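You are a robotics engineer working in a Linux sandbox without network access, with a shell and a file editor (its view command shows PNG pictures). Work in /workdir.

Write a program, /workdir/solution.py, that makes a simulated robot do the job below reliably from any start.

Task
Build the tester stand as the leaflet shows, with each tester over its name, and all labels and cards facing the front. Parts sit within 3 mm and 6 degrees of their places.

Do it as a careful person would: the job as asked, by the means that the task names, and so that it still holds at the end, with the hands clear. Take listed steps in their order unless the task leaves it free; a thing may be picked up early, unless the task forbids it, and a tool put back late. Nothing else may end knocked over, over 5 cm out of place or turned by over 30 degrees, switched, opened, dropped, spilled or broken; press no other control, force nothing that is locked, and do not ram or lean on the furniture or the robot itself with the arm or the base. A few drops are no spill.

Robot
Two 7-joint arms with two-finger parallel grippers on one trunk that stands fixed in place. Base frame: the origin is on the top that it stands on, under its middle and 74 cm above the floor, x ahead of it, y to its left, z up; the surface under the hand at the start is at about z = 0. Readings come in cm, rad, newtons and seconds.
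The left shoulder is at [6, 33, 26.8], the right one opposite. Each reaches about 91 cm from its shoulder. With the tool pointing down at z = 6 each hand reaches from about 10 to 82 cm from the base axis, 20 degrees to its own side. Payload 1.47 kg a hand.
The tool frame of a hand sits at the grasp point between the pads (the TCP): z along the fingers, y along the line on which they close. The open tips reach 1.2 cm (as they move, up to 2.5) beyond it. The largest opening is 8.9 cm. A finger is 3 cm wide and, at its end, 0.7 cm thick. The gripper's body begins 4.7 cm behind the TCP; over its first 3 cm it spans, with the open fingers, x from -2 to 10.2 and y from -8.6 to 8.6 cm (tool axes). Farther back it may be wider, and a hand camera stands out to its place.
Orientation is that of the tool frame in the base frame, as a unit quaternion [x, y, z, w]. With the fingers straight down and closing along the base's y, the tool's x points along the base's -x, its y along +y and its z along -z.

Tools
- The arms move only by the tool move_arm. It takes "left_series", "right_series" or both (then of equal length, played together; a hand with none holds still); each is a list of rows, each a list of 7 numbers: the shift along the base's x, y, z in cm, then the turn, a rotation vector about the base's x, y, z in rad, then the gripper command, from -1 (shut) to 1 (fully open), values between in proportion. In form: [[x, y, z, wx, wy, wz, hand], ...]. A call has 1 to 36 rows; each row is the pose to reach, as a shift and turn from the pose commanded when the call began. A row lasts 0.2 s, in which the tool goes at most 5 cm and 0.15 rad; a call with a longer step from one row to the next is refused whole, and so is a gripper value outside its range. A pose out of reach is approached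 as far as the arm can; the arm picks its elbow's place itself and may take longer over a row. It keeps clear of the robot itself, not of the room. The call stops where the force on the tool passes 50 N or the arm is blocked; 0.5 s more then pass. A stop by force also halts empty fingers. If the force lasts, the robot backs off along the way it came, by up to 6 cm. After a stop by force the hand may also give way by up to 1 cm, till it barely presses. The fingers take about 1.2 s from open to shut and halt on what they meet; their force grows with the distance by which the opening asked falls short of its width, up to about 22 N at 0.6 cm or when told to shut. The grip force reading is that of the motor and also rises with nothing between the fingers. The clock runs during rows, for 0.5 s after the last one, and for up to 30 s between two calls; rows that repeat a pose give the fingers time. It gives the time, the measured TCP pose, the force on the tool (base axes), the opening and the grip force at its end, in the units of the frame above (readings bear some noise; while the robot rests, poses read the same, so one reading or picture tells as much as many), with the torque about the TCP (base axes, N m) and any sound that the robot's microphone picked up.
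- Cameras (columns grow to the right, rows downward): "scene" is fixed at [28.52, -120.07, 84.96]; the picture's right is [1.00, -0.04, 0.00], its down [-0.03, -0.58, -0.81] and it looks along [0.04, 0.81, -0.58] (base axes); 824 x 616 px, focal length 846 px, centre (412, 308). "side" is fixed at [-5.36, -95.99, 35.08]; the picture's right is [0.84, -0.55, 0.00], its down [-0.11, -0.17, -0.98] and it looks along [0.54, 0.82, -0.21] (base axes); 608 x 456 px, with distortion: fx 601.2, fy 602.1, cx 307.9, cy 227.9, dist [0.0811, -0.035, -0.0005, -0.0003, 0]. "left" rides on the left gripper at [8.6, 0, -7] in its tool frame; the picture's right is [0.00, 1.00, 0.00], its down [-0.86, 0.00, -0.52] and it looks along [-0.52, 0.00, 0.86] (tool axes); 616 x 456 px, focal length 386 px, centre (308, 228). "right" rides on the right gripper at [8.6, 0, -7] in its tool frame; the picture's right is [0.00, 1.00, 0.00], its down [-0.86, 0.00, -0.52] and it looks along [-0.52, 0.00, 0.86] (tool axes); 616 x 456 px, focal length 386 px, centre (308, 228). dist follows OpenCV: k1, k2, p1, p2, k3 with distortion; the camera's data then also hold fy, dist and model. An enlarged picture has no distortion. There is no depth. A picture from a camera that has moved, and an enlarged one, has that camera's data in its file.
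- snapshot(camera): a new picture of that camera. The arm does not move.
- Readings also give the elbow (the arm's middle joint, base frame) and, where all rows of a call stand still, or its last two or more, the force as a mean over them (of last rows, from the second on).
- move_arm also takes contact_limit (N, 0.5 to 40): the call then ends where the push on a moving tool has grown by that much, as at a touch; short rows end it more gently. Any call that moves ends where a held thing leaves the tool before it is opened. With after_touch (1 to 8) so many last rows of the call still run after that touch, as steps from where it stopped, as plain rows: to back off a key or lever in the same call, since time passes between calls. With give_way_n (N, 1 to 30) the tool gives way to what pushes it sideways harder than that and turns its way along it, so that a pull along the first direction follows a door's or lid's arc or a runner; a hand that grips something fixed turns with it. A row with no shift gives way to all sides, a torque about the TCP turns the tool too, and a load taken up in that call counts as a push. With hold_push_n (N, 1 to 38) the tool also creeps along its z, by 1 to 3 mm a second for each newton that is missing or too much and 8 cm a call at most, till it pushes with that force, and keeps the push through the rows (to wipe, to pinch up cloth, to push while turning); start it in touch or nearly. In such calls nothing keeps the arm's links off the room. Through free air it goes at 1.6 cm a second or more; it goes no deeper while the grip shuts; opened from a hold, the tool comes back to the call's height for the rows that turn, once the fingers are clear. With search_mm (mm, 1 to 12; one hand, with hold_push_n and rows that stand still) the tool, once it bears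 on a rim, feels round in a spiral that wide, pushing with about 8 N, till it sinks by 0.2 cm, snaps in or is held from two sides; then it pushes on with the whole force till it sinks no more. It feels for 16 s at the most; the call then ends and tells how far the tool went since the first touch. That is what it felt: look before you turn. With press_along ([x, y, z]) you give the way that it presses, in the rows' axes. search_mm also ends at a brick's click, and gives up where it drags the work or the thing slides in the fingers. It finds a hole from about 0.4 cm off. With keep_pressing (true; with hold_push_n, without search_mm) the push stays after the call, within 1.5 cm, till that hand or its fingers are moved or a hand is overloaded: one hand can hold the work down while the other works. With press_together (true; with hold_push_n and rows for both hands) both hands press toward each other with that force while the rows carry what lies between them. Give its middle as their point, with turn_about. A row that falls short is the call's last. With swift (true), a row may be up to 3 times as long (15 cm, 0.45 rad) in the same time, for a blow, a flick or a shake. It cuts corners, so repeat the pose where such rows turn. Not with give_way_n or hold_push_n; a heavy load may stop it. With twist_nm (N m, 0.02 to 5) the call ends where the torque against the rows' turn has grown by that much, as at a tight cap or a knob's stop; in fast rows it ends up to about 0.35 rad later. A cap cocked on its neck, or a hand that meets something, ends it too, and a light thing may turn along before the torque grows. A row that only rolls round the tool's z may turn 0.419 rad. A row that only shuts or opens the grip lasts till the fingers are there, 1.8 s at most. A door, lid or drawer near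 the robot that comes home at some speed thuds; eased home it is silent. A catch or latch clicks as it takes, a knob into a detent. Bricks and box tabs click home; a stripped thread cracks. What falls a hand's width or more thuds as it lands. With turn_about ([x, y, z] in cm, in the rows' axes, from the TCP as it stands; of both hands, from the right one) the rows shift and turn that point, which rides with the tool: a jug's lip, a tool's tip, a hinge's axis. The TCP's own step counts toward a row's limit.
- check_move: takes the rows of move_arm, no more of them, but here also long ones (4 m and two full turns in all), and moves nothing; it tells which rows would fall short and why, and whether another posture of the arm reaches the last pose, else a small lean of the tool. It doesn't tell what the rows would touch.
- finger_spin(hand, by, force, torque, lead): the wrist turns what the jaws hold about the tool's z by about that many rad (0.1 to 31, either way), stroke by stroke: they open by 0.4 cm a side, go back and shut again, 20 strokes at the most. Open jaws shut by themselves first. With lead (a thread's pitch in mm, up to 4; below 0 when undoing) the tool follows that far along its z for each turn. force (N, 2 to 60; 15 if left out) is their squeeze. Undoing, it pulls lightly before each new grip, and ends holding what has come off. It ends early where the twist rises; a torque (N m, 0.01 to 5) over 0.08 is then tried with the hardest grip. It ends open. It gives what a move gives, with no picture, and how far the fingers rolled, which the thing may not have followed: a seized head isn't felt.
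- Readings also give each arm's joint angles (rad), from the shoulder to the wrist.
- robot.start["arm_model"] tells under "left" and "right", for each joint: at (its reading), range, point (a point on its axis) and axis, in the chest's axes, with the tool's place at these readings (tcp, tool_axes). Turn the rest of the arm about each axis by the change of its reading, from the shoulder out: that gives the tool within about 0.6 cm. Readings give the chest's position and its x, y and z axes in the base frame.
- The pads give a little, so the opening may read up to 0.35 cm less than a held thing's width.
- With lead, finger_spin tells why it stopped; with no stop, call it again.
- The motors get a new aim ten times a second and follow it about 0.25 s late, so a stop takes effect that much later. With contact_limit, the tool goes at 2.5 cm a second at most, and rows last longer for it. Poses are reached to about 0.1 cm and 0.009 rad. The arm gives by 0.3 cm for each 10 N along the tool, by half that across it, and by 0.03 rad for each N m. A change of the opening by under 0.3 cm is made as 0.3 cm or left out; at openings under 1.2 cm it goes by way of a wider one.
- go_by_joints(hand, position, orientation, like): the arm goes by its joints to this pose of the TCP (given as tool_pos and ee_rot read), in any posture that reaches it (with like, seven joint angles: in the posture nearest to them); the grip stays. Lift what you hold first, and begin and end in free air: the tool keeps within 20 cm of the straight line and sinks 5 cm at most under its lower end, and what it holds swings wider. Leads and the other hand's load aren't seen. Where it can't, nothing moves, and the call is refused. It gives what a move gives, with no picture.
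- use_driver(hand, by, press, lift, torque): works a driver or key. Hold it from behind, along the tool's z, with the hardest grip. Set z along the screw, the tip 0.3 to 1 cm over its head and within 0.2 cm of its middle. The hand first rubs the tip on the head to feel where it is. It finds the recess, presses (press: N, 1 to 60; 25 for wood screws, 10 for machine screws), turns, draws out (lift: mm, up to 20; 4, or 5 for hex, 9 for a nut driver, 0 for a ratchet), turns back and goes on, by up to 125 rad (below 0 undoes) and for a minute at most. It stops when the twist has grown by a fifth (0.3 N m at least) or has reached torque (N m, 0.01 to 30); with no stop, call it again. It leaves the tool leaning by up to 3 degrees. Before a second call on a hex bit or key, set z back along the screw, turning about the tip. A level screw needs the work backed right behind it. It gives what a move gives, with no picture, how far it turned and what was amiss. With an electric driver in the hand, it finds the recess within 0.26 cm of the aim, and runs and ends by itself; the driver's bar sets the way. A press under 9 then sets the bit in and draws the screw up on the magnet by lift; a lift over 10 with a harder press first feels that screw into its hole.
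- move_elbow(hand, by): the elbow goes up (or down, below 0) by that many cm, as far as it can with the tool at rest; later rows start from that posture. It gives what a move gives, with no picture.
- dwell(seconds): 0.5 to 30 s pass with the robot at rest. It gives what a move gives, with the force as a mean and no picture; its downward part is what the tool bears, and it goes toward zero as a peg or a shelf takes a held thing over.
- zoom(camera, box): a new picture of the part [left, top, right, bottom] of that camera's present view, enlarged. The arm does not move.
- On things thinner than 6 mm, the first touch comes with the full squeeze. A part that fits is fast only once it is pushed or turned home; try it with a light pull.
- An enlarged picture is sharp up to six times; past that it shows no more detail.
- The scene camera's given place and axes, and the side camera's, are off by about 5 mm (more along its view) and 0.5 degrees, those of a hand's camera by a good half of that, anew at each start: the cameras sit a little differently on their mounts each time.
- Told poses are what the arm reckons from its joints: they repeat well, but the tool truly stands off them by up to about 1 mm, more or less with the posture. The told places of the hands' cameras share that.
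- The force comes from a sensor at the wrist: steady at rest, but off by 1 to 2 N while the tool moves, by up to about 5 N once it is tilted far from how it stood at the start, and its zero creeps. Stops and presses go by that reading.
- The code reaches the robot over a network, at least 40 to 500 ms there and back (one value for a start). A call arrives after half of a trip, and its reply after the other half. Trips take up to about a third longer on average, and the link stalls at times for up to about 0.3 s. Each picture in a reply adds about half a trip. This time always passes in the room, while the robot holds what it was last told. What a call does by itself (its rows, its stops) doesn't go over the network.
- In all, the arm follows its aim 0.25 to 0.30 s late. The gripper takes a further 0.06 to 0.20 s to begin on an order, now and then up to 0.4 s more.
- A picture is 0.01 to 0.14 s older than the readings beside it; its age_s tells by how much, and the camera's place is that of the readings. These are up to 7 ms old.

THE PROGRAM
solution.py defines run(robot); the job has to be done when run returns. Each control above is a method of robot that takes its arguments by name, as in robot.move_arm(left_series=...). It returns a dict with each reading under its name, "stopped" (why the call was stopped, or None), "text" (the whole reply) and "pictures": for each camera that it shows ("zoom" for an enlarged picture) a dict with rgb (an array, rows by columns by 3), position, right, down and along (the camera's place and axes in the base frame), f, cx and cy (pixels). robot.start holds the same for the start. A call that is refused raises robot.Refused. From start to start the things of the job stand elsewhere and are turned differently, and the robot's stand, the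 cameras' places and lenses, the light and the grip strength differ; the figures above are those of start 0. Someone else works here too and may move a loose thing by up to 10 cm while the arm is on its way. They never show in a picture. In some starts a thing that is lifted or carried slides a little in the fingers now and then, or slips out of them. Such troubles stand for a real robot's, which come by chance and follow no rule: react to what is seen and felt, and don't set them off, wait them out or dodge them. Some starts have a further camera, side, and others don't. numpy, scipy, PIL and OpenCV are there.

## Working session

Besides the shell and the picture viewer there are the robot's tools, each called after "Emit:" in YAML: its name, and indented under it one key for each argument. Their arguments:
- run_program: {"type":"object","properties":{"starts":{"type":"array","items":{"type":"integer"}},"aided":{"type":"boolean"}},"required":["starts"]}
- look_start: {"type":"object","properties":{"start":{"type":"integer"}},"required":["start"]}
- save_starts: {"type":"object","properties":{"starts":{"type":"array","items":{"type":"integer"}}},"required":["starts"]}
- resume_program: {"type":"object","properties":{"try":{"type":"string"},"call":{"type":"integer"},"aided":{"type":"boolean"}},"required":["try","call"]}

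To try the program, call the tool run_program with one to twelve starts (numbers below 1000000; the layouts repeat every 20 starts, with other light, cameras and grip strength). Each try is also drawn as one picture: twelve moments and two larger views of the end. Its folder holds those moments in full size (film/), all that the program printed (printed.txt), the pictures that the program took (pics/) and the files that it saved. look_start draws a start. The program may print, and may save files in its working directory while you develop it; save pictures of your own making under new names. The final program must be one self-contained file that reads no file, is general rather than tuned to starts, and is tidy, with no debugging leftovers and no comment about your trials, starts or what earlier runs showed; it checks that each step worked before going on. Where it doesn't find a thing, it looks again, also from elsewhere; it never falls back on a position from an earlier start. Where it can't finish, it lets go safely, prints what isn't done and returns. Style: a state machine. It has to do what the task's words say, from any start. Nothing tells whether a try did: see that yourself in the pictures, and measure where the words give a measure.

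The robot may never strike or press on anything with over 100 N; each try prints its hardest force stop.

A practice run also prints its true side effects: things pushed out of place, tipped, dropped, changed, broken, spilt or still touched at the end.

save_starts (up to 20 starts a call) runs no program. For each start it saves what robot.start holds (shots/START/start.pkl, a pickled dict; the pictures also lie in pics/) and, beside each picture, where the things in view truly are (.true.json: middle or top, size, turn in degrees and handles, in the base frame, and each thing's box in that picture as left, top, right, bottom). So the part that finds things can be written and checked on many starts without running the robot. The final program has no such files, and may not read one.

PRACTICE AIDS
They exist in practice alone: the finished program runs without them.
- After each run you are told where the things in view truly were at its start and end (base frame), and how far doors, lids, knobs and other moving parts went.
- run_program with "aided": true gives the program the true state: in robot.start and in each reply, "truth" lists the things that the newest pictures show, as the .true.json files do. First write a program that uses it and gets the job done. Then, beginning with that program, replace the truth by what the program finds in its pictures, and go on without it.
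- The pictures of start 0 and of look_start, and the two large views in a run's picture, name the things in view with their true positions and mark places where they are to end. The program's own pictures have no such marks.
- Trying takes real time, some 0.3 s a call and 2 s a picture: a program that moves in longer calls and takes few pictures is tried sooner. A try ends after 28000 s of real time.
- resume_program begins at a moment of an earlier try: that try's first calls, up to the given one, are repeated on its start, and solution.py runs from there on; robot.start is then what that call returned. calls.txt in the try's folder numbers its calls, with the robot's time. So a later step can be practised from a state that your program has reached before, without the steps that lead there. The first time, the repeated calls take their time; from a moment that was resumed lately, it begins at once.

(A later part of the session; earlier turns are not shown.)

```bash
cd /workdir && cat src/g_* src/h_* src/i_*
```

```text
# ---------------------------------------------------------------- finding things

WORK_AREA = np.array([8.0, -60.0]), np.array([48.0, 60.0])
TILE, GRID = 10.0, 0.5
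DIRECTIONS = 8
INKED, BLANK = 0.045, 0.025


def colour_match(rgb, colour):
    """How well shares of white match a colour, in light or shade."""
    level = np.maximum(rgb.max(axis=-1), 0.02)
    tint = np.linalg.norm(rgb / level[..., None] - np.divide(colour, max(colour)), axis=-1)
    return np.exp(-0.5 * ((tint / 0.14) ** 2 + (np.log(level / max(colour)) / 0.5) ** 2))


def likeness(view, thing, local, points):
    """How well the picture has a thing's colours at points, given in its frame and in the room."""
    rgb = sample(view.blurred(1.4), view.project(points)[0]) / view.mount.white
    return np.max([colour_match(rgb, colour) * ((local[:, 2] >= low) & (local[:, 2] < high))
                   for colour, (low, high) in thing.colours.items()], axis=0).mean(axis=-1)


def in_sight(view, points, others):
    seen = view.within(view.project(points)[0], 2)
    for other in [*view.hands, *others]:
        seen &= ~other.hides(points, view.camera[:3, 3], 0.05)
    return seen


def has_colours(view, thing, others):
    if not thing.colours:
        return True
    local = thing.shape.surface(carry(inverse(thing.T), view.camera[:3, 3]))
    local = local[in_sight(view, carry(thing.T, local), [other for other in others if isinstance(other, Part)])]
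    return len(local) < 3 or likeness(view, thing, local, carry(thing.T, local)) > 0.3


def edge_nearness(view):
    """For each direction, how near each pixel is to an edge across it, less so amid clutter."""
    image = 16 * np.sqrt(cv2.GaussianBlur(view.rgb, (0, 0), 1.0))
    slopes = np.stack([cv2.Sobel(image, cv2.CV_32F, 1, 0), cv2.Sobel(image, cv2.CV_32F, 0, 1)])
    strongest = np.linalg.norm(slopes, axis=0).argmax(axis=-1)
    dx, dy = np.take_along_axis(slopes, strongest[None, ..., None], -1)[..., 0]
    edges = cv2.Canny(dx.astype(np.int16), dy.astype(np.int16), 10, 22, L2gradient=True) > 0
    direction = np.arctan2(dy, dx) / np.pi * DIRECTIONS
    near = []
    for k in range(DIRECTIONS):
        across = np.abs((direction - k + DIRECTIONS / 2) % DIRECTIONS - DIRECTIONS / 2) < 1
        distance = cv2.distanceTransform(np.uint8(~(edges & across)), cv2.DIST_L2, 3)
        near.append(np.exp(-0.5 * (np.minimum(distance, 20) / 2.5) ** 2))
    return np.array(near) - 0.4 * np.mean(near, axis=0)


def rate_places(view, nearness, thing, T, shifts):
    """How well the picture shows a thing at the pose T, shifted by each of the shifts."""
    eye, scores = carry(inverse(T), view.camera[:3, 3]), np.ones(len(shifts))
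    if thing.colours:
        local = thing.shape.surface(eye)
        scores = np.minimum(1, 1.5 * likeness(view, thing, local, carry(T, local) + shifts[:, None]))
    likely = scores > 0.4
    if likely.any():
        local, across, weight = thing.shape.contour(eye, view.f)
        some = np.searchsorted(np.cumsum(weight), (np.arange(80) + 0.5) / 80 * weight.sum())
        normal = across[some] @ T[:3, :3].T @ view.camera[:3, :3]
        direction = np.round(np.arctan2(normal[:, 1], normal[:, 0]) / np.pi * DIRECTIONS).astype(int) % DIRECTIONS
        pixels = view.project(carry(T, local[some]) + shifts[likely, None])[0]
        column, row = np.moveaxis(np.clip(np.round(pixels), 0, view.size - 1).astype(int), -1, 0)
        scores[likely] *= (nearness[direction, row, column] * view.within(pixels)).mean(axis=-1)
    return scores * likely


def attitudes(thing, fallen):
    """The poses in which a thing may rest with its middle over the origin."""
    if not isinstance(thing, Part):
        return [spin(EZ, yaw) for yaw in range(-132, -47, 3)]
    if not fallen:
        tips = [np.eye(4)] * int(thing.stands_alone)
    else:
        tips = [spin(EX, 90)] + [spin(EY, 90)] * int(thing.stands_alone and isinstance(thing.shape, Blocks))
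    poses = []
    for tip in tips:
        corners = carry(tip, thing.corners)
        rest = pose(-np.array([*corners.mean(axis=0)[:2], corners[:, 2].min()])) @ tip
        step = min(15.0, np.degrees(0.7 / np.linalg.norm(carry(rest, thing.corners)[0, :2])))
        poses += [spin(EZ, yaw) @ rest for yaw in np.arange(0, 360 if fallen else 180, step)]
    return poses


def guesses(view, thing, kit, fallen=False):
    """The poses at which a picture seems to show a thing, the likeliest first."""
    nearness, rated = edge_nearness(view), []
    for T in kit.sockets(thing):
        rated.append((0.25 + rate_places(view, nearness, thing, T, np.zeros((1, 3)))[0], T))
    steps = np.arange(-TILE / 2, TILE / 2, GRID)
    tile = np.array(list(itertools.product(steps, steps, [0.0])))
    poses = attitudes(thing, fallen)
    for x, y in itertools.product(*(np.arange(low + TILE / 2, high, TILE) for low, high in zip(*WORK_AREA))):
        shifts = tile[view.within(view.project(tile + (x, y, 1))[0], 5)]
        shifts[:, 2] = kit.floor(thing, shifts + (x, y, 0))
        for T in poses if len(shifts) else ():
            scores = rate_places(view, nearness, thing, shift(x, y) @ T, shifts)
            rated.append((scores.max(), pose(shifts[scores.argmax()] + (x, y, 0)) @ T))
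    taken = [post.middle() for post in kit.posts if thing in kit.posts and post is not thing and post.known]
    for score, T in sorted(rated, key=lambda entry: -entry[0]):
        middle = carry(T, EZ * thing.height / 2)
        if score > 0.25 and all(np.linalg.norm(middle - place) > 1.5 for place in taken):
            taken.append(middle)
            yield T


def ink(view, part, others):
    """The contrast of fine detail on the face that a part turns to the camera; None if it is hidden."""
    eye = carry(inverse(part.T), view.camera[:3, 3])
    points = carry(part.T, part.label_points(-np.sign(eye[1]), 64))
    seen = in_sight(view, points.reshape(-1, 3), others).reshape(64, 64)
    seen = cv2.erode(np.uint8(seen), np.ones((9, 9), np.uint8)) > 0
    if seen.mean() < 0.4 or abs(unit(eye - EZ * part.height / 2)[1]) < 0.15:
        return None
    face = np.log(sample(view.blurred(0.7), view.project(points)[0]).mean(axis=-1) + 10)
    detail = cv2.GaussianBlur(face, (0, 0), 1.2) - cv2.GaussianBlur(face, (0, 0), 1.2, sigmaY=5)
    return np.percentile(np.abs(detail[seen]), 80)


def shows_print(view, part, others):
    """Whether the face that a part turns to the camera bears its writing; None if that is unclear."""
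    contrast = ink(view, part, others)
    return None if contrast is None or BLANK < contrast < INKED else bool(contrast >= INKED)


# ---------------------------------------------------------------- planning

TIGHT, ROOMY = 0.3, 1.5
HOVER_GAP = 0.5
CARRY_GAP = 2.5
OVER_TESTERS = 12.5
RELAY_COST = 2.0


def clearance(points, things, enough=3.0):
    """The least distance from the points to the table and the things, up to enough."""
    least = min(enough, points[:, 2].min())
    low, high = points.min(axis=0) - enough, points.max(axis=0) + enough
    for thing in things:
        corners = carry(thing.T, thing.corners)
        if np.all(corners.max(axis=0) > low) and np.all(corners.min(axis=0) < high):
            local = carry(inverse(thing.T), points)
            local = local[box_distance(local, *thing.shape.bounds) < least]
            if len(local):
                least = min(least, thing.shape.distance(local).min())
    return least


def approach_clearance(tool, opening, things):
    """How near the gripper comes to anything as it goes straight down to the tool pose."""
    points = carry(tool, gripper_skin(opening))
    points = points[points[:, 2] < 23]
    least = clearance(points, things)
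    for lift in (1.5, 3, 5, 7.5, 10, 13):
        if least > 0:
            least = min(least, clearance(points + EZ * lift, things))
    return least


@dataclass
class Load:
    """A part in a hand, and its pose in the tool frame."""
    part: Part
    grasp: Grasp
    held: np.ndarray
    origin: np.ndarray


@dataclass
class Plan:
    """Which hand takes a part, how, and where it sets it down: on its seat or, to grip it anew, aside."""
    side: str
    grasp: Grasp
    goal: np.ndarray
    final: bool
    cost: float


class Planner:
    def __init__(self, rig, kit):
        self.rig, self.kit = rig, kit

    def stretch_cost(self, side, tool):
        """Grows where the arm is too folded or too stretched for a pose."""
        wrist = carry(tool, -EZ * WRIST)
        distance = np.linalg.norm(wrist - self.rig.shoulder[side])
        columns = np.array([shoulder[:2] for shoulder in self.rig.shoulder.values()])
        gap = np.linalg.norm(carry(tool, gripper_skin(3.0, 3.0))[:, None, :2] - columns, axis=-1).min()
        if not 19 < distance < 71 or gap < 5.5:
            return np.inf
        return (max(0, 28 - distance) / 5 + max(0, distance - 62) / 5 + max(0, 9 - gap) / 3
                + max(0, abs(self.easy_roll(side, tool)) - 160) / 50)

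    def easy_roll(self, side, tool):
        """The wrist's roll at a pose with the elbow up; it is at its ends with the camera toward the elbow."""
        reach = carry(tool, -EZ * WRIST) - self.rig.shoulder[side]
        forearm = np.degrees(np.arctan2(reach[1], reach[0])) - 15 * np.sign(self.rig.shoulder[side][1])
        return wrapped(180 + self.rig.roll_sign[side] * (hand_yaw(tool) - forearm))

    def turns(self, side, start, end, roll):
        """The ways to turn from start to end, each with the wrist's roll after it, the likeliest first."""
        easy = self.easy_roll(side, end)
        nearest = wrapped(hand_yaw(end) - hand_yaw(start))
        options = []
        for turn in (nearest, nearest - 360, nearest + 360):
            rough = roll + self.rig.roll_sign[side] * turn
            options.append((turn, rough + wrapped(easy - rough)))
        return sorted((option for option in options if abs(option[1]) < 215),
                      key=lambda option: abs(option[0]) + 12 * max(0, abs(option[1]) - 170))

    def route(self, start, end, turn, opening, load=None):
        """Up, across and down again, as low as leaves room for the hand and its load."""
        points = gripper_skin(round(opening, 1), 1.5)
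        things = self.kit.obstacles(load and load.part)
        if load:
            points = np.vstack([points, carry(load.held, load.part.skin)])
        room = min(ROOMY, *(clearance(carry(T, points), things) - 0.05 for T in (start, end)))
        across = [Leg(start, end, turn)]
        for level in np.arange(max(start[2, 3], end[2, 3]), 55, 2.0):
            if all(clearance(carry(T, points), things) >= room for T in across[0].even(1.5, 7)):
                break
            across = [Leg(raised(start, level - start[2, 3]), raised(end, level - end[2, 3]), turn)]
            room = ROOMY
        legs = [Leg(start, across[0].start), *across, Leg(across[0].end, end)]
        return [leg for leg in legs if leg is across[0] or apart(leg.start, leg.end)[0] > 0.05]

    def routes(self, side, end, load=None):
        start = self.rig.tool(side)
        for turn, _ in self.turns(side, start, end, self.rig.roll(side)):
            yield self.route(start, end, turn, self.rig.width(side), load)

    def lift_height(self, part, T):
        """How far a part has to rise from a pose to be clear of a holder, socket or pocket there."""
        skin = carry(T, part.skin)
        for lift in np.arange(CARRY_GAP, 14, 0.5):
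            if clearance(skin + EZ * lift, self.kit.things(part)) > ROOMY:
                return lift
        return CARRY_GAP + part.depth

    def hover(self, part, grasp):
        """The pose above a grasp at which the fingers are clear of the part and of any tester beside it."""
        tool = part.T @ grasp.tool
        tips = carry(tool, gripper_skin(grasp.approach_opening, 1.5))[:, 2].min()
        return raised(tool, max(carry(part.T, part.corners)[:, 2].max() + 2.5, OVER_TESTERS) - tips)

    def grasp_costs(self, part, T, grasp, opening):
        """For each hand, how awkward it is to hold a part at a pose and to come and go there."""
        tool = T @ grasp.tool
        costs = np.array([self.stretch_cost(side, tool) for side in SIDES])
        if tool[2, 2] > -0.45 or abs(tool[2, 1]) > 0.3 or costs.min() == np.inf:
            return costs + np.inf
        room = approach_clearance(tool, opening, self.kit.obstacles(part))
        return costs + (2.5 * max(0, 1.0 - room) if room > TIGHT else np.inf)

    def seats(self, part):
        seat = self.kit.stand.T @ part.seat
        return [seat] if part.label else [seat, seat @ spin(EZ, 180)]

    def endings(self, part):
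        """The grasps with which a part can be seated: each with the seat and the costs for both hands."""
        found = []
        for grasp, seat in itertools.product(part.grasps, self.seats(part)):
            costs = self.grasp_costs(part, raised(seat, part.drop), grasp, grasp.release_opening)
            if costs.min() < np.inf:
                found.append((grasp, seat, costs + grasp.cost + 0.5 * max(0, (seat @ grasp.tool)[0, 0] + 0.5)))
        return sorted(found, key=lambda ending: ending[2].min())

    def free_spots(self, part):
        """Level places, on the boards or the table, with room around them."""
        kit, spots = self.kit, []
        places = [kit.stand.T @ shift(x, y) for x in (-6, 0, 6) for y in (-10.5, 10.0)]
        if kit.tester_board.known:
            places += [kit.tester_board.T @ shift(x, y, 0.6) for x in (-5.5, 0, 5.5) for y in (-4.5, 0, 4.5)]
        if kit.card_board.known:
            places.append(kit.card_board.T @ shift(z=0.8))
        for place in places:
            radius = np.hypot(*part.corners[0, :2]) + 0.8
            disc = np.vstack([oval(r, r, 2, np.arange(16) * np.pi / 8) for r in (radius / 2, radius)])
            if clearance(carry(place, np.c_[disc, np.full(len(disc), 0.4)]), kit.obstacles(part)) > 0.3:
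                spots.append(place[:3, 3])
        return spots

    def direct_plans(self, part, endings):
        return [Plan(side, grasp, seat, True, cost) for grasp, seat, put in endings
                for side, cost in zip(SIDES, put + self.grasp_costs(part, part.T, grasp, grasp.approach_opening))]

    def relay_plans(self, part, endings):
        """Plans that stand a part somewhere from where a hand can take it to its seat."""
        takes = [(grasp, grasp.cost + self.grasp_costs(part, part.T, grasp, grasp.approach_opening))
                 for grasp in part.grasps]
        takes = sorted((take for take in takes if take[1].min() < np.inf), key=lambda take: take[1].min())
        stops = []
        for at, turn in itertools.product(self.free_spots(part) if takes else [], (0, -45, 45, -90, 90)):
            goal = pose(at) @ spin(EZ, turn - 90)
            after = min(((put + self.grasp_costs(part, goal, grasp, grasp.approach_opening)).min()
                         for grasp, _, put in endings[:5]), default=np.inf)
            stops.append((after + abs(turn) / 180, goal))
        stops = sorted((stop for stop in stops if stop[0] < np.inf), key=lambda stop: stop[0])
        return [Plan(side, grasp, goal, False, RELAY_COST + after + cost / 2)
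                for (after, goal), (grasp, take) in itertools.product(stops[:12], takes[:12])
                for side, cost in zip(SIDES, take + self.grasp_costs(part, goal, grasp, grasp.release_opening))]

    def plans(self, part):
        """All ways to get a part to its seat or nearer to it, the best first."""
        endings = self.endings(part)
        plans = self.direct_plans(part, endings)
        bias = {side: 0.3 * (np.sign(self.rig.shoulder[side][1]) != np.sign(part.T[1, 3])) for side in SIDES}

        def ranked(limit):
            return sorted((plan for plan in plans if plan.cost < limit), key=lambda plan: plan.cost + bias[plan.side])

        limit = RELAY_COST + 1 + min((put.min() for _, _, put in endings), default=0)
        yield from ranked(limit)[:6]
        plans = [plan for plan in plans if plan.cost >= limit]
        if part.stands_alone:
            plans += self.relay_plans(part, endings)
        yield from ranked(np.inf)[:25]

    def workable(self, part, plan):
        """Whether the arm, from where it is, can go through the whole plan."""
        side, grasp = plan.side, plan.grasp
        here, hover, take = self.rig.tool(side), self.hover(part, grasp), part.T @ grasp.tool
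        lifted = raised(take, self.lift_height(part, part.T))
        put = raised(plan.goal, plan.final * part.drop) @ grasp.tool
        above = raised(plan.goal, CARRY_GAP + plan.final * part.depth) @ grasp.tool
        load = Load(part, grasp, inverse(grasp.tool), part.T)
        for turn, roll in self.turns(side, here, hover, self.rig.roll(side)):
            legs = self.route(here, hover, turn, grasp.approach_opening) + [Leg(hover, take), Leg(take, lifted)]
            for onward, _ in self.turns(side, lifted, above, roll):
                if self.rig.reaches(side, legs + self.route(lifted, above, onward, grasp.width, load) + [Leg(above, put)]):
                    return True
        return False


# ---------------------------------------------------------------- getting about

LOOK_FLOOR = 20.0


def bearing_merit(target, azimuth, elevation):
    """Rates a camera's place by how nearly it lies in a direction from the target (azimuth 0: in front)."""
    wanted = carry(spin(EZ, azimuth) @ spin(EY, elevation), -EX)
    return lambda eye: -np.degrees(np.arccos(np.clip(unit(eye - target) @ wanted, -1, 1))) / 15


class Mover:
    """Takes the hands along planned routes, the idle one out of the other's way."""

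    def __init__(self, rig, planner):
        self.rig, self.planner = rig, planner
        self.working = None

    def hand(self, side):
        return Thing("hand", gripper_shape(self.rig.width(side), True), self.rig.tool(side))

    def go(self, side, end, load=None):
        """Returns whether there was a way."""
        for legs in self.planner.routes(side, end, load):
            if self.in_the_way(side, legs, load):
                if self.working == other(side):
                    continue
                self.park(other(side))
            if self.rig.reaches(side, legs):
                stopped = self.rig.follow(side, legs)
                if stopped:
                    raise Trouble(f"the {side} hand was stopped on its way: {stopped}")
                return True
        return False

    def in_the_way(self, side, legs, load):
        """Whether the other hand is near a route."""
        points = gripper_skin(round(self.rig.width(side), 1), 3.0)
        if load:
            points = np.vstack([points, carry(load.held, load.part.corners)])
        swept = np.vstack([carry(T, points) for leg in legs for T in leg.even(4, 15)])
        hand, room = self.hand(other(side)), 3.0 if self.working == other(side) else 8.0
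        return hand.shape.distance(carry(inverse(hand.T), swept)).min() < room

    def park(self, side):
        rig = self.rig
        home = hand_pose((34, 1.45 * rig.shoulder[side][1], 40))
        if apart(rig.tool(side), home)[0] < 3:
            return
        for legs in self.planner.routes(side, home):
            if rig.reaches(side, legs) and not rig.follow(side, legs):
                return
        self.unwind(side, home)

    def unwind(self, side, home):
        """Rises and goes to a pose in the posture that the arm had at the start."""
        rig = self.rig
        here = rig.tool(side)
        rig.follow(side, [Leg(here, raised(here, max(0.0, 36 - here[2, 3])))])
        rig.go_by_joints(side, home)

    def vantages(self, side, target, distance, merit):
        """Tool poses, well above the work, from which the camera has the target in its middle."""
        planner, found = self.planner, []
        obstacles = planner.kit.obstacles() + [self.hand(other(side))] * (self.working == other(side))
        for yaw, lean in itertools.product(range(-135, 136, 15), (-30, -15, 0, 10, 20, 30)):
            tool = self.rig.viewpoint(side, target, distance, yaw, lean, 4)
            cost = planner.stretch_cost(side, tool) + abs(yaw) / 400
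            if cost < np.inf:
                found.append((cost - merit(carry(tool, self.rig.on_tool[side][:3, 3])), tool))
        for _, tool in sorted(found, key=lambda entry: entry[0]):
            points = carry(tool, gripper_skin(round(self.rig.width(side), 1), 3.0))
            if points[:, 2].min() > LOOK_FLOOR and clearance(points, obstacles, 5.0) > 3.5:
                yield tool

    def look(self, side, target, distance, merit):
        """Brings a camera to the best place that it can reach. Returns whether it reached any."""
        return any(self.go(side, tool) for tool in itertools.islice(self.vantages(side, target, distance, merit), 8))

    def nudge(self, side, target):
        """Corrects the tool's pose finely: a small lift on the way frees the joints of their friction."""
        here = self.rig.tool(side)
        way = Leg(raised(here, 0.3), raised(target, 0.4)).even(1.0, 3)
        stopped = self.rig.play(side, way + [way[-1], raised(target, 0.15), target, target])
        if stopped:
            raise Trouble(f"the {side} hand was stopped in a small move: {stopped}")
```

```bash
cd /workdir && cat src/j_*
```

```text
# ---------------------------------------------------------------- looking

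SEEN, FAIR, SURE = 0.65, 0.82, 0.9
MOUNT_ERROR = [0.3, 0.3, 0.6, 0.3, 0.3, 0.3]
ARM_ERROR = [0.05, 0.05, 0.05, 0.07, 0.07, 0.07]
ARMS_APART = [0.1, 0.1, 0.1, 0.12, 0.12, 0.12]
SOCKETED = [0.1, 0.1, 0.04, 0.4, 0.4, 1.0]
STANDING = [1.0, 1.0, 0.04, 0.2, 0.2, 10]
RESTING = [1.0, 1.0, 0.3, 4, 4, 10]
STAND_ERROR = [0.3, 0.3, 0.1, 0.15, 0.15, 1.0]
SEAT_ERROR = [0.1, 0.1, 0.2, 1.5, 1.5, 3]
GRIP_ERROR = [0.3, 0.08, 0.3, 0.7, 3.0, 2.0]
WIDE, NARROW = (1.0, 0.6, 0.3, 0.15, 0.1), (0.3, 0.15, 0.1)
SLIDES = [shift(z=sag) @ spin(EY, turn) for sag, turn in sorted(
    itertools.product((0, 0.9, 1.8), (0, -6, 6, -14, 14)), key=lambda slide: slide[0] + abs(slide[1]) / 8)[1:]]


class Eyes:
    """Keeps the poses of the things true to what the hands' cameras show."""

    def __init__(self, rig, kit, mover):
        self.rig, self.kit, self.mover = rig, kit, mover

    def picture(self, side, thing, margin=2.0, error=None):
        return self.rig.close_up(side, carry(thing.T, thing.corners), margin, error)

    def settle(self, thing, views, spread, reaches):
        """Fits a thing to pictures, of which the last is trusted most. Returns the least support."""
        others = self.kit.things(thing)
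        free = {thing: spread, **{view.error: (ARM_ERROR, view.told) for view in views[:-1]}}
        free.update({view.error: (MOUNT_ERROR, view.told) for view in views if view.mount.white is None})
        for view in views:
            view.error.T = np.eye(4)
        fit(views, [thing], free, reaches, others)
        return min(support([view], thing, others) for view in views)

    def ways_to_rest(self, thing):
        """How a thing may rest near its pose, the most bound first: each a pose and its likely error."""
        ways = [(socket @ spin(EZ, 180 * (socket[:3, 0] @ thing.T[:3, 0] < 0)), SOCKETED)
                for socket in self.kit.sockets(thing) if apart(socket, thing.T)[0] < 1.0]
        if tilt(thing.T) < 20:
            ways.append((levelled(thing.T, self.kit.floor(thing, thing.middle())), STANDING))
        return ways + [(thing.T, (RESTING, pose(thing.middle())))] * isinstance(thing, Part)

    def best_rest(self, thing, views):
        """Gives a thing the pose that explains the pictures best. Returns their support."""
        best, best_pose = 0.0, thing.T
        for (thing.T, spread), reaches in itertools.product(self.ways_to_rest(thing), (NARROW, WIDE)):
            score = self.settle(thing, views, spread, reaches)
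            if score > best + 0.03:
                best, best_pose = score, thing.T
            if best > SURE:
                break
        thing.T = best_pose
        return best

    def track(self, side, thing):
        """Refines a thing's pose from where the hand is. Returns whether it is about where it was thought."""
        view, before = self.picture(side, thing), thing.T
        for views in [thing.views[-2:] + [view]] + [[view]] * bool(thing.views):
            if self.best_rest(thing, views) > SEEN:
                thing.views, thing.known = views, True
                self.kit.follow_stand()
                return True
            thing.T = before
        return False

    def overlook(self, side, at, azimuth=0.0, elevation=72.0, distance=42.0):
        at = np.array([at[0], at[1], 3.0])
        return self.mover.look(side, at, distance, bearing_merit(at, azimuth, elevation))

    def search(self, side, thing, may_lie=False):
        """Looks for a thing from where the hand is."""
        view = self.rig.snapshot(side)
        for fallen in (False, True)[:1 + may_lie]:
            for thing.T in itertools.islice(guesses(view, thing, self.kit, fallen), 3):
                thing.views = []
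                if self.track(side, thing) and has_colours(thing.views[-1], thing, self.kit.things(thing)):
                    return True
        thing.known = False
        return False

    def find(self, thing, sides=None):
        """Finds a thing where it was, or else wherever it is."""
        was = thing.middle() if thing.known else self.kit.likely_place(thing)
        sides = sides or (SIDES if was[1] > 0 else SIDES[::-1])
        last_pose, known = thing.T, thing.known
        places = [was, was, was] + [(26, y) for y in sorted((-26, 0, 26), key=lambda y: abs(y - was[1]))]
        for place, (azimuth, elevation) in zip(places, ((0, 70), (60, 58), (-60, 58), (0, 80), (0, 80), (0, 80))):
            for side in sides:
                if self.overlook(side, place, azimuth, elevation):
                    thing.T = last_pose
                    if known and self.track(side, thing) or self.search(side, thing, isinstance(thing, Part)):
                        return side
                    break
        thing.T, thing.known = last_pose, known
        raise Trouble(f"the {thing.name} is not to be seen")

    def calibrate(self, side):
        """Finds how a camera sits on its hand, from views of the stand from several sides."""
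        stand, mount, views = self.kit.stand, self.rig.mount[side], []
        middle = carry(stand.T, EZ * STAND_TOP)
        for azimuth, elevation, distance in ((0, 82, 34), (-75, 58, 35), (0, 50, 38), (75, 58, 35)):
            if self.mover.look(side, middle, distance, bearing_merit(middle, azimuth, elevation)):
                views.append(self.picture(side, stand, 1.5))
        for errors, reaches in (({}, WIDE), ({view.error: (ARM_ERROR, view.told) for view in views}, NARROW[1:])):
            stand.T = levelled(stand.T, 0.0)
            fit(views, [stand], {stand: [1.0, 1.0, 0.03, 0.02, 0.02, 3.0], mount: MOUNT_ERROR, **errors}, reaches)
        if len(views) < 3 or min(support([view], stand) for view in views) < SEEN:
            return False
        plain = carry(stand.T, list(itertools.product((-7, -4, 4, 7), (-3, 3), [STAND_TOP])))
        mount.white = np.median(np.vstack([sample(view.rgb, view.project(plain)[0]) for view in views]), axis=0)
        stand.views = []
        return True

    def face_merit(self, part):
        """Rates a camera's place by how well it sees one of a part's two faces."""
        others = self.kit.things(part)

        def merit(eye):
            ray = unit(carry(inverse(part.T), eye) - EZ * part.height / 2)
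            points = carry(part.T, part.label_points(-np.sign(ray[1]), 3))
            hidden = np.any([thing.hides(points.reshape(-1, 3), eye, 0.3) for thing in others], axis=0)
            return 6 * abs(ray[1]) * (1 - 1.5 * hidden.mean())
        return merit

    def read_label(self, side, part):
        """Turns a part's frame so that its front is the printed face. Returns whether it could tell."""
        for hand in (side, other(side)):
            if self.mover.look(hand, part.middle(), 38, self.face_merit(part)) and self.track(hand, part):
                printed = shows_print(part.views[-1], part, self.kit.things(part))
                if printed is not None:
                    from_front = carry(inverse(part.T), part.views[-1].camera[:3, 3])[1] < 0
                    part.T = part.T @ spin(EZ, 0 if printed == from_front else 180)
                    return True
        return False

    def strays(self, side, *but):
        """The things in a hand's view that are no longer where they were."""
        view, things = self.rig.snapshot(side), self.kit.things()
        found = []
        for thing in self.kit.things(*but):
            match = EdgeMatch(view, thing, 0.3, things)
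            whole = thing.shape.contour(carry(inverse(thing.T), view.camera[:3, 3]), view.f)[2].sum()
            if match.weight.sum() > 0.4 * whole and support([view], thing, things, 0.2) < 0.4:
                found.append(thing)
        return found

    def watch_seat(self, watcher, part, azimuth):
        """Brings the free hand's camera to where it sees a part over its seat. Returns whether it could."""
        stand = self.kit.stand
        mouth = carry(stand.T @ part.seat, EZ * (part.depth + 1))
        keys = carry(raised(stand.T @ part.seat, part.depth + 0.3), part.corners[::2] * [1.05, 1.05, 0])
        blockers = self.kit.things(part, stand, *self.kit.posts) + [self.mover.hand(other(watcher))]
        outward = -np.sign(self.rig.shoulder[watcher][1])
        bearing = bearing_merit(mouth, heading(stand.T) + 90 + outward * (90 - azimuth), 40)

        def merit(eye):
            return bearing(eye) - 4 * np.any([thing.hides(keys, eye, 0.1) for thing in blockers], axis=0).mean()
        return self.mover.look(watcher, mouth, 40, merit)

    def seat_pictures(self, side, part):
        """Pictures of a part and its seat from one place: a wide one and close ones of what has to meet."""
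        error, stand = Placed(), self.kit.stand
        mouth = raised(stand.T @ part.seat, part.depth)
        groups = np.split(part.corners[::2], 2 if part is self.kit.header else 1)
        whole = np.vstack([carry(part.T, part.corners), carry(stand.T, stand.corners)])
        return [self.rig.close_up(side, whole, 1.0, error)] + [
            self.rig.close_up(side, np.vstack([carry(part.T, group), carry(mouth, group)]), 3.0, error)
            for group in groups]

    def fit_load(self, tool, load, views):
        """Finds how a part lies in the fingers, where it may have slid. Returns whether it is there."""
        part, others, spread = load.part, self.kit.things(load.part), (GRIP_ERROR, tool)
        expected = tool @ load.held
        tries = [(expected, spread, NARROW)] + [(raised(expected, -sag), spread, WIDE[1:]) for sag in (0, 0.9)]
        score = best_fit(views, part, tries, others, 0.97)
        if score < FAIR:
            tries = [(tool @ slide @ load.held, spread, WIDE[1:]) for slide in SLIDES]
            score = best_fit(views, part, [(part.T, spread, NARROW[2:]), *tries], others, FAIR)
        if score < SEEN:
            part.T = expected
        load.held = inverse(tool) @ part.T
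        return score >= SEEN

    def check_load(self, side, load):
        """Looks whether a hand still holds its part, and how."""
        tool = self.rig.tool(side)
        load.part.T = tool @ load.held
        return self.fit_load(tool, load, [self.picture(side, load.part, 3.0)])

    def measure_load(self, side, load, azimuths):
        """Measures a held part against the stand with both hands' cameras. Returns whether both were seen."""
        kit, rig, part, stand = self.kit, self.rig, load.part, self.kit.stand
        tool = rig.tool(side)
        part.T, stand.T = tool @ load.held, levelled(stand.T, 0.0)
        watched = [view for azimuth in azimuths if self.watch_seat(other(side), part, azimuth)
                   for view in self.seat_pictures(other(side), part)]
        views = watched + self.seat_pictures(side, part)
        free = {stand: STAND_ERROR, part: (GRIP_ERROR, tool), **{view.error: (ARMS_APART, view.told) for view in watched}}
        mates = [mate for mate in kit.mates(part) if mate.seated]
        fit(views, [stand], {holder: free[holder] for holder in free if holder is not part}, WIDE, kit.things(stand))
        kit.follow_stand()
        if support(views, stand, kit.things(stand)) < SEEN:
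            raise Trouble("the stand has moved")
        if not self.fit_load(tool, load, views):
            return False
        free.update({mate: SEAT_ERROR for mate in mates})
        fit(views, [stand, part, *mates], free, NARROW[1:], kit.things())
        for mate in mates:
            mate.on_stand = inverse(stand.T) @ mate.T
        kit.follow_stand()
        load.held, stand.views = inverse(tool) @ part.T, []
        return True

    def measure_seated(self, parts, views):
        """Measures parts that stand in their seats. Returns those that the pictures show there."""
        kit, stand = self.kit, self.kit.stand
        fit(views, [stand], {view.error: (ARMS_APART, view.told) for view in views}, NARROW, kit.things(stand))
        return [part for part in parts if SEEN < best_fit(
            views, part, [(part.T, SEAT_ERROR, reaches) for reaches in (NARROW[1:], WIDE[1:])], kit.things(part), SURE)]

    def front_pictures(self, parts):
        """Pictures of the stand and of parts on it, from the front left and the front right."""
        stand, views = self.kit.stand, []
        middle = carry(stand.T, EZ * 7)
        for side, azimuth in zip(SIDES, (-28, 28)):
            if self.mover.look(side, middle, 44, bearing_merit(middle, heading(stand.T) + 90 + azimuth, 42)):
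                error = Placed()
                views += [self.picture(side, thing, 2.5, error) for thing in (stand, *parts)]
        return views
```

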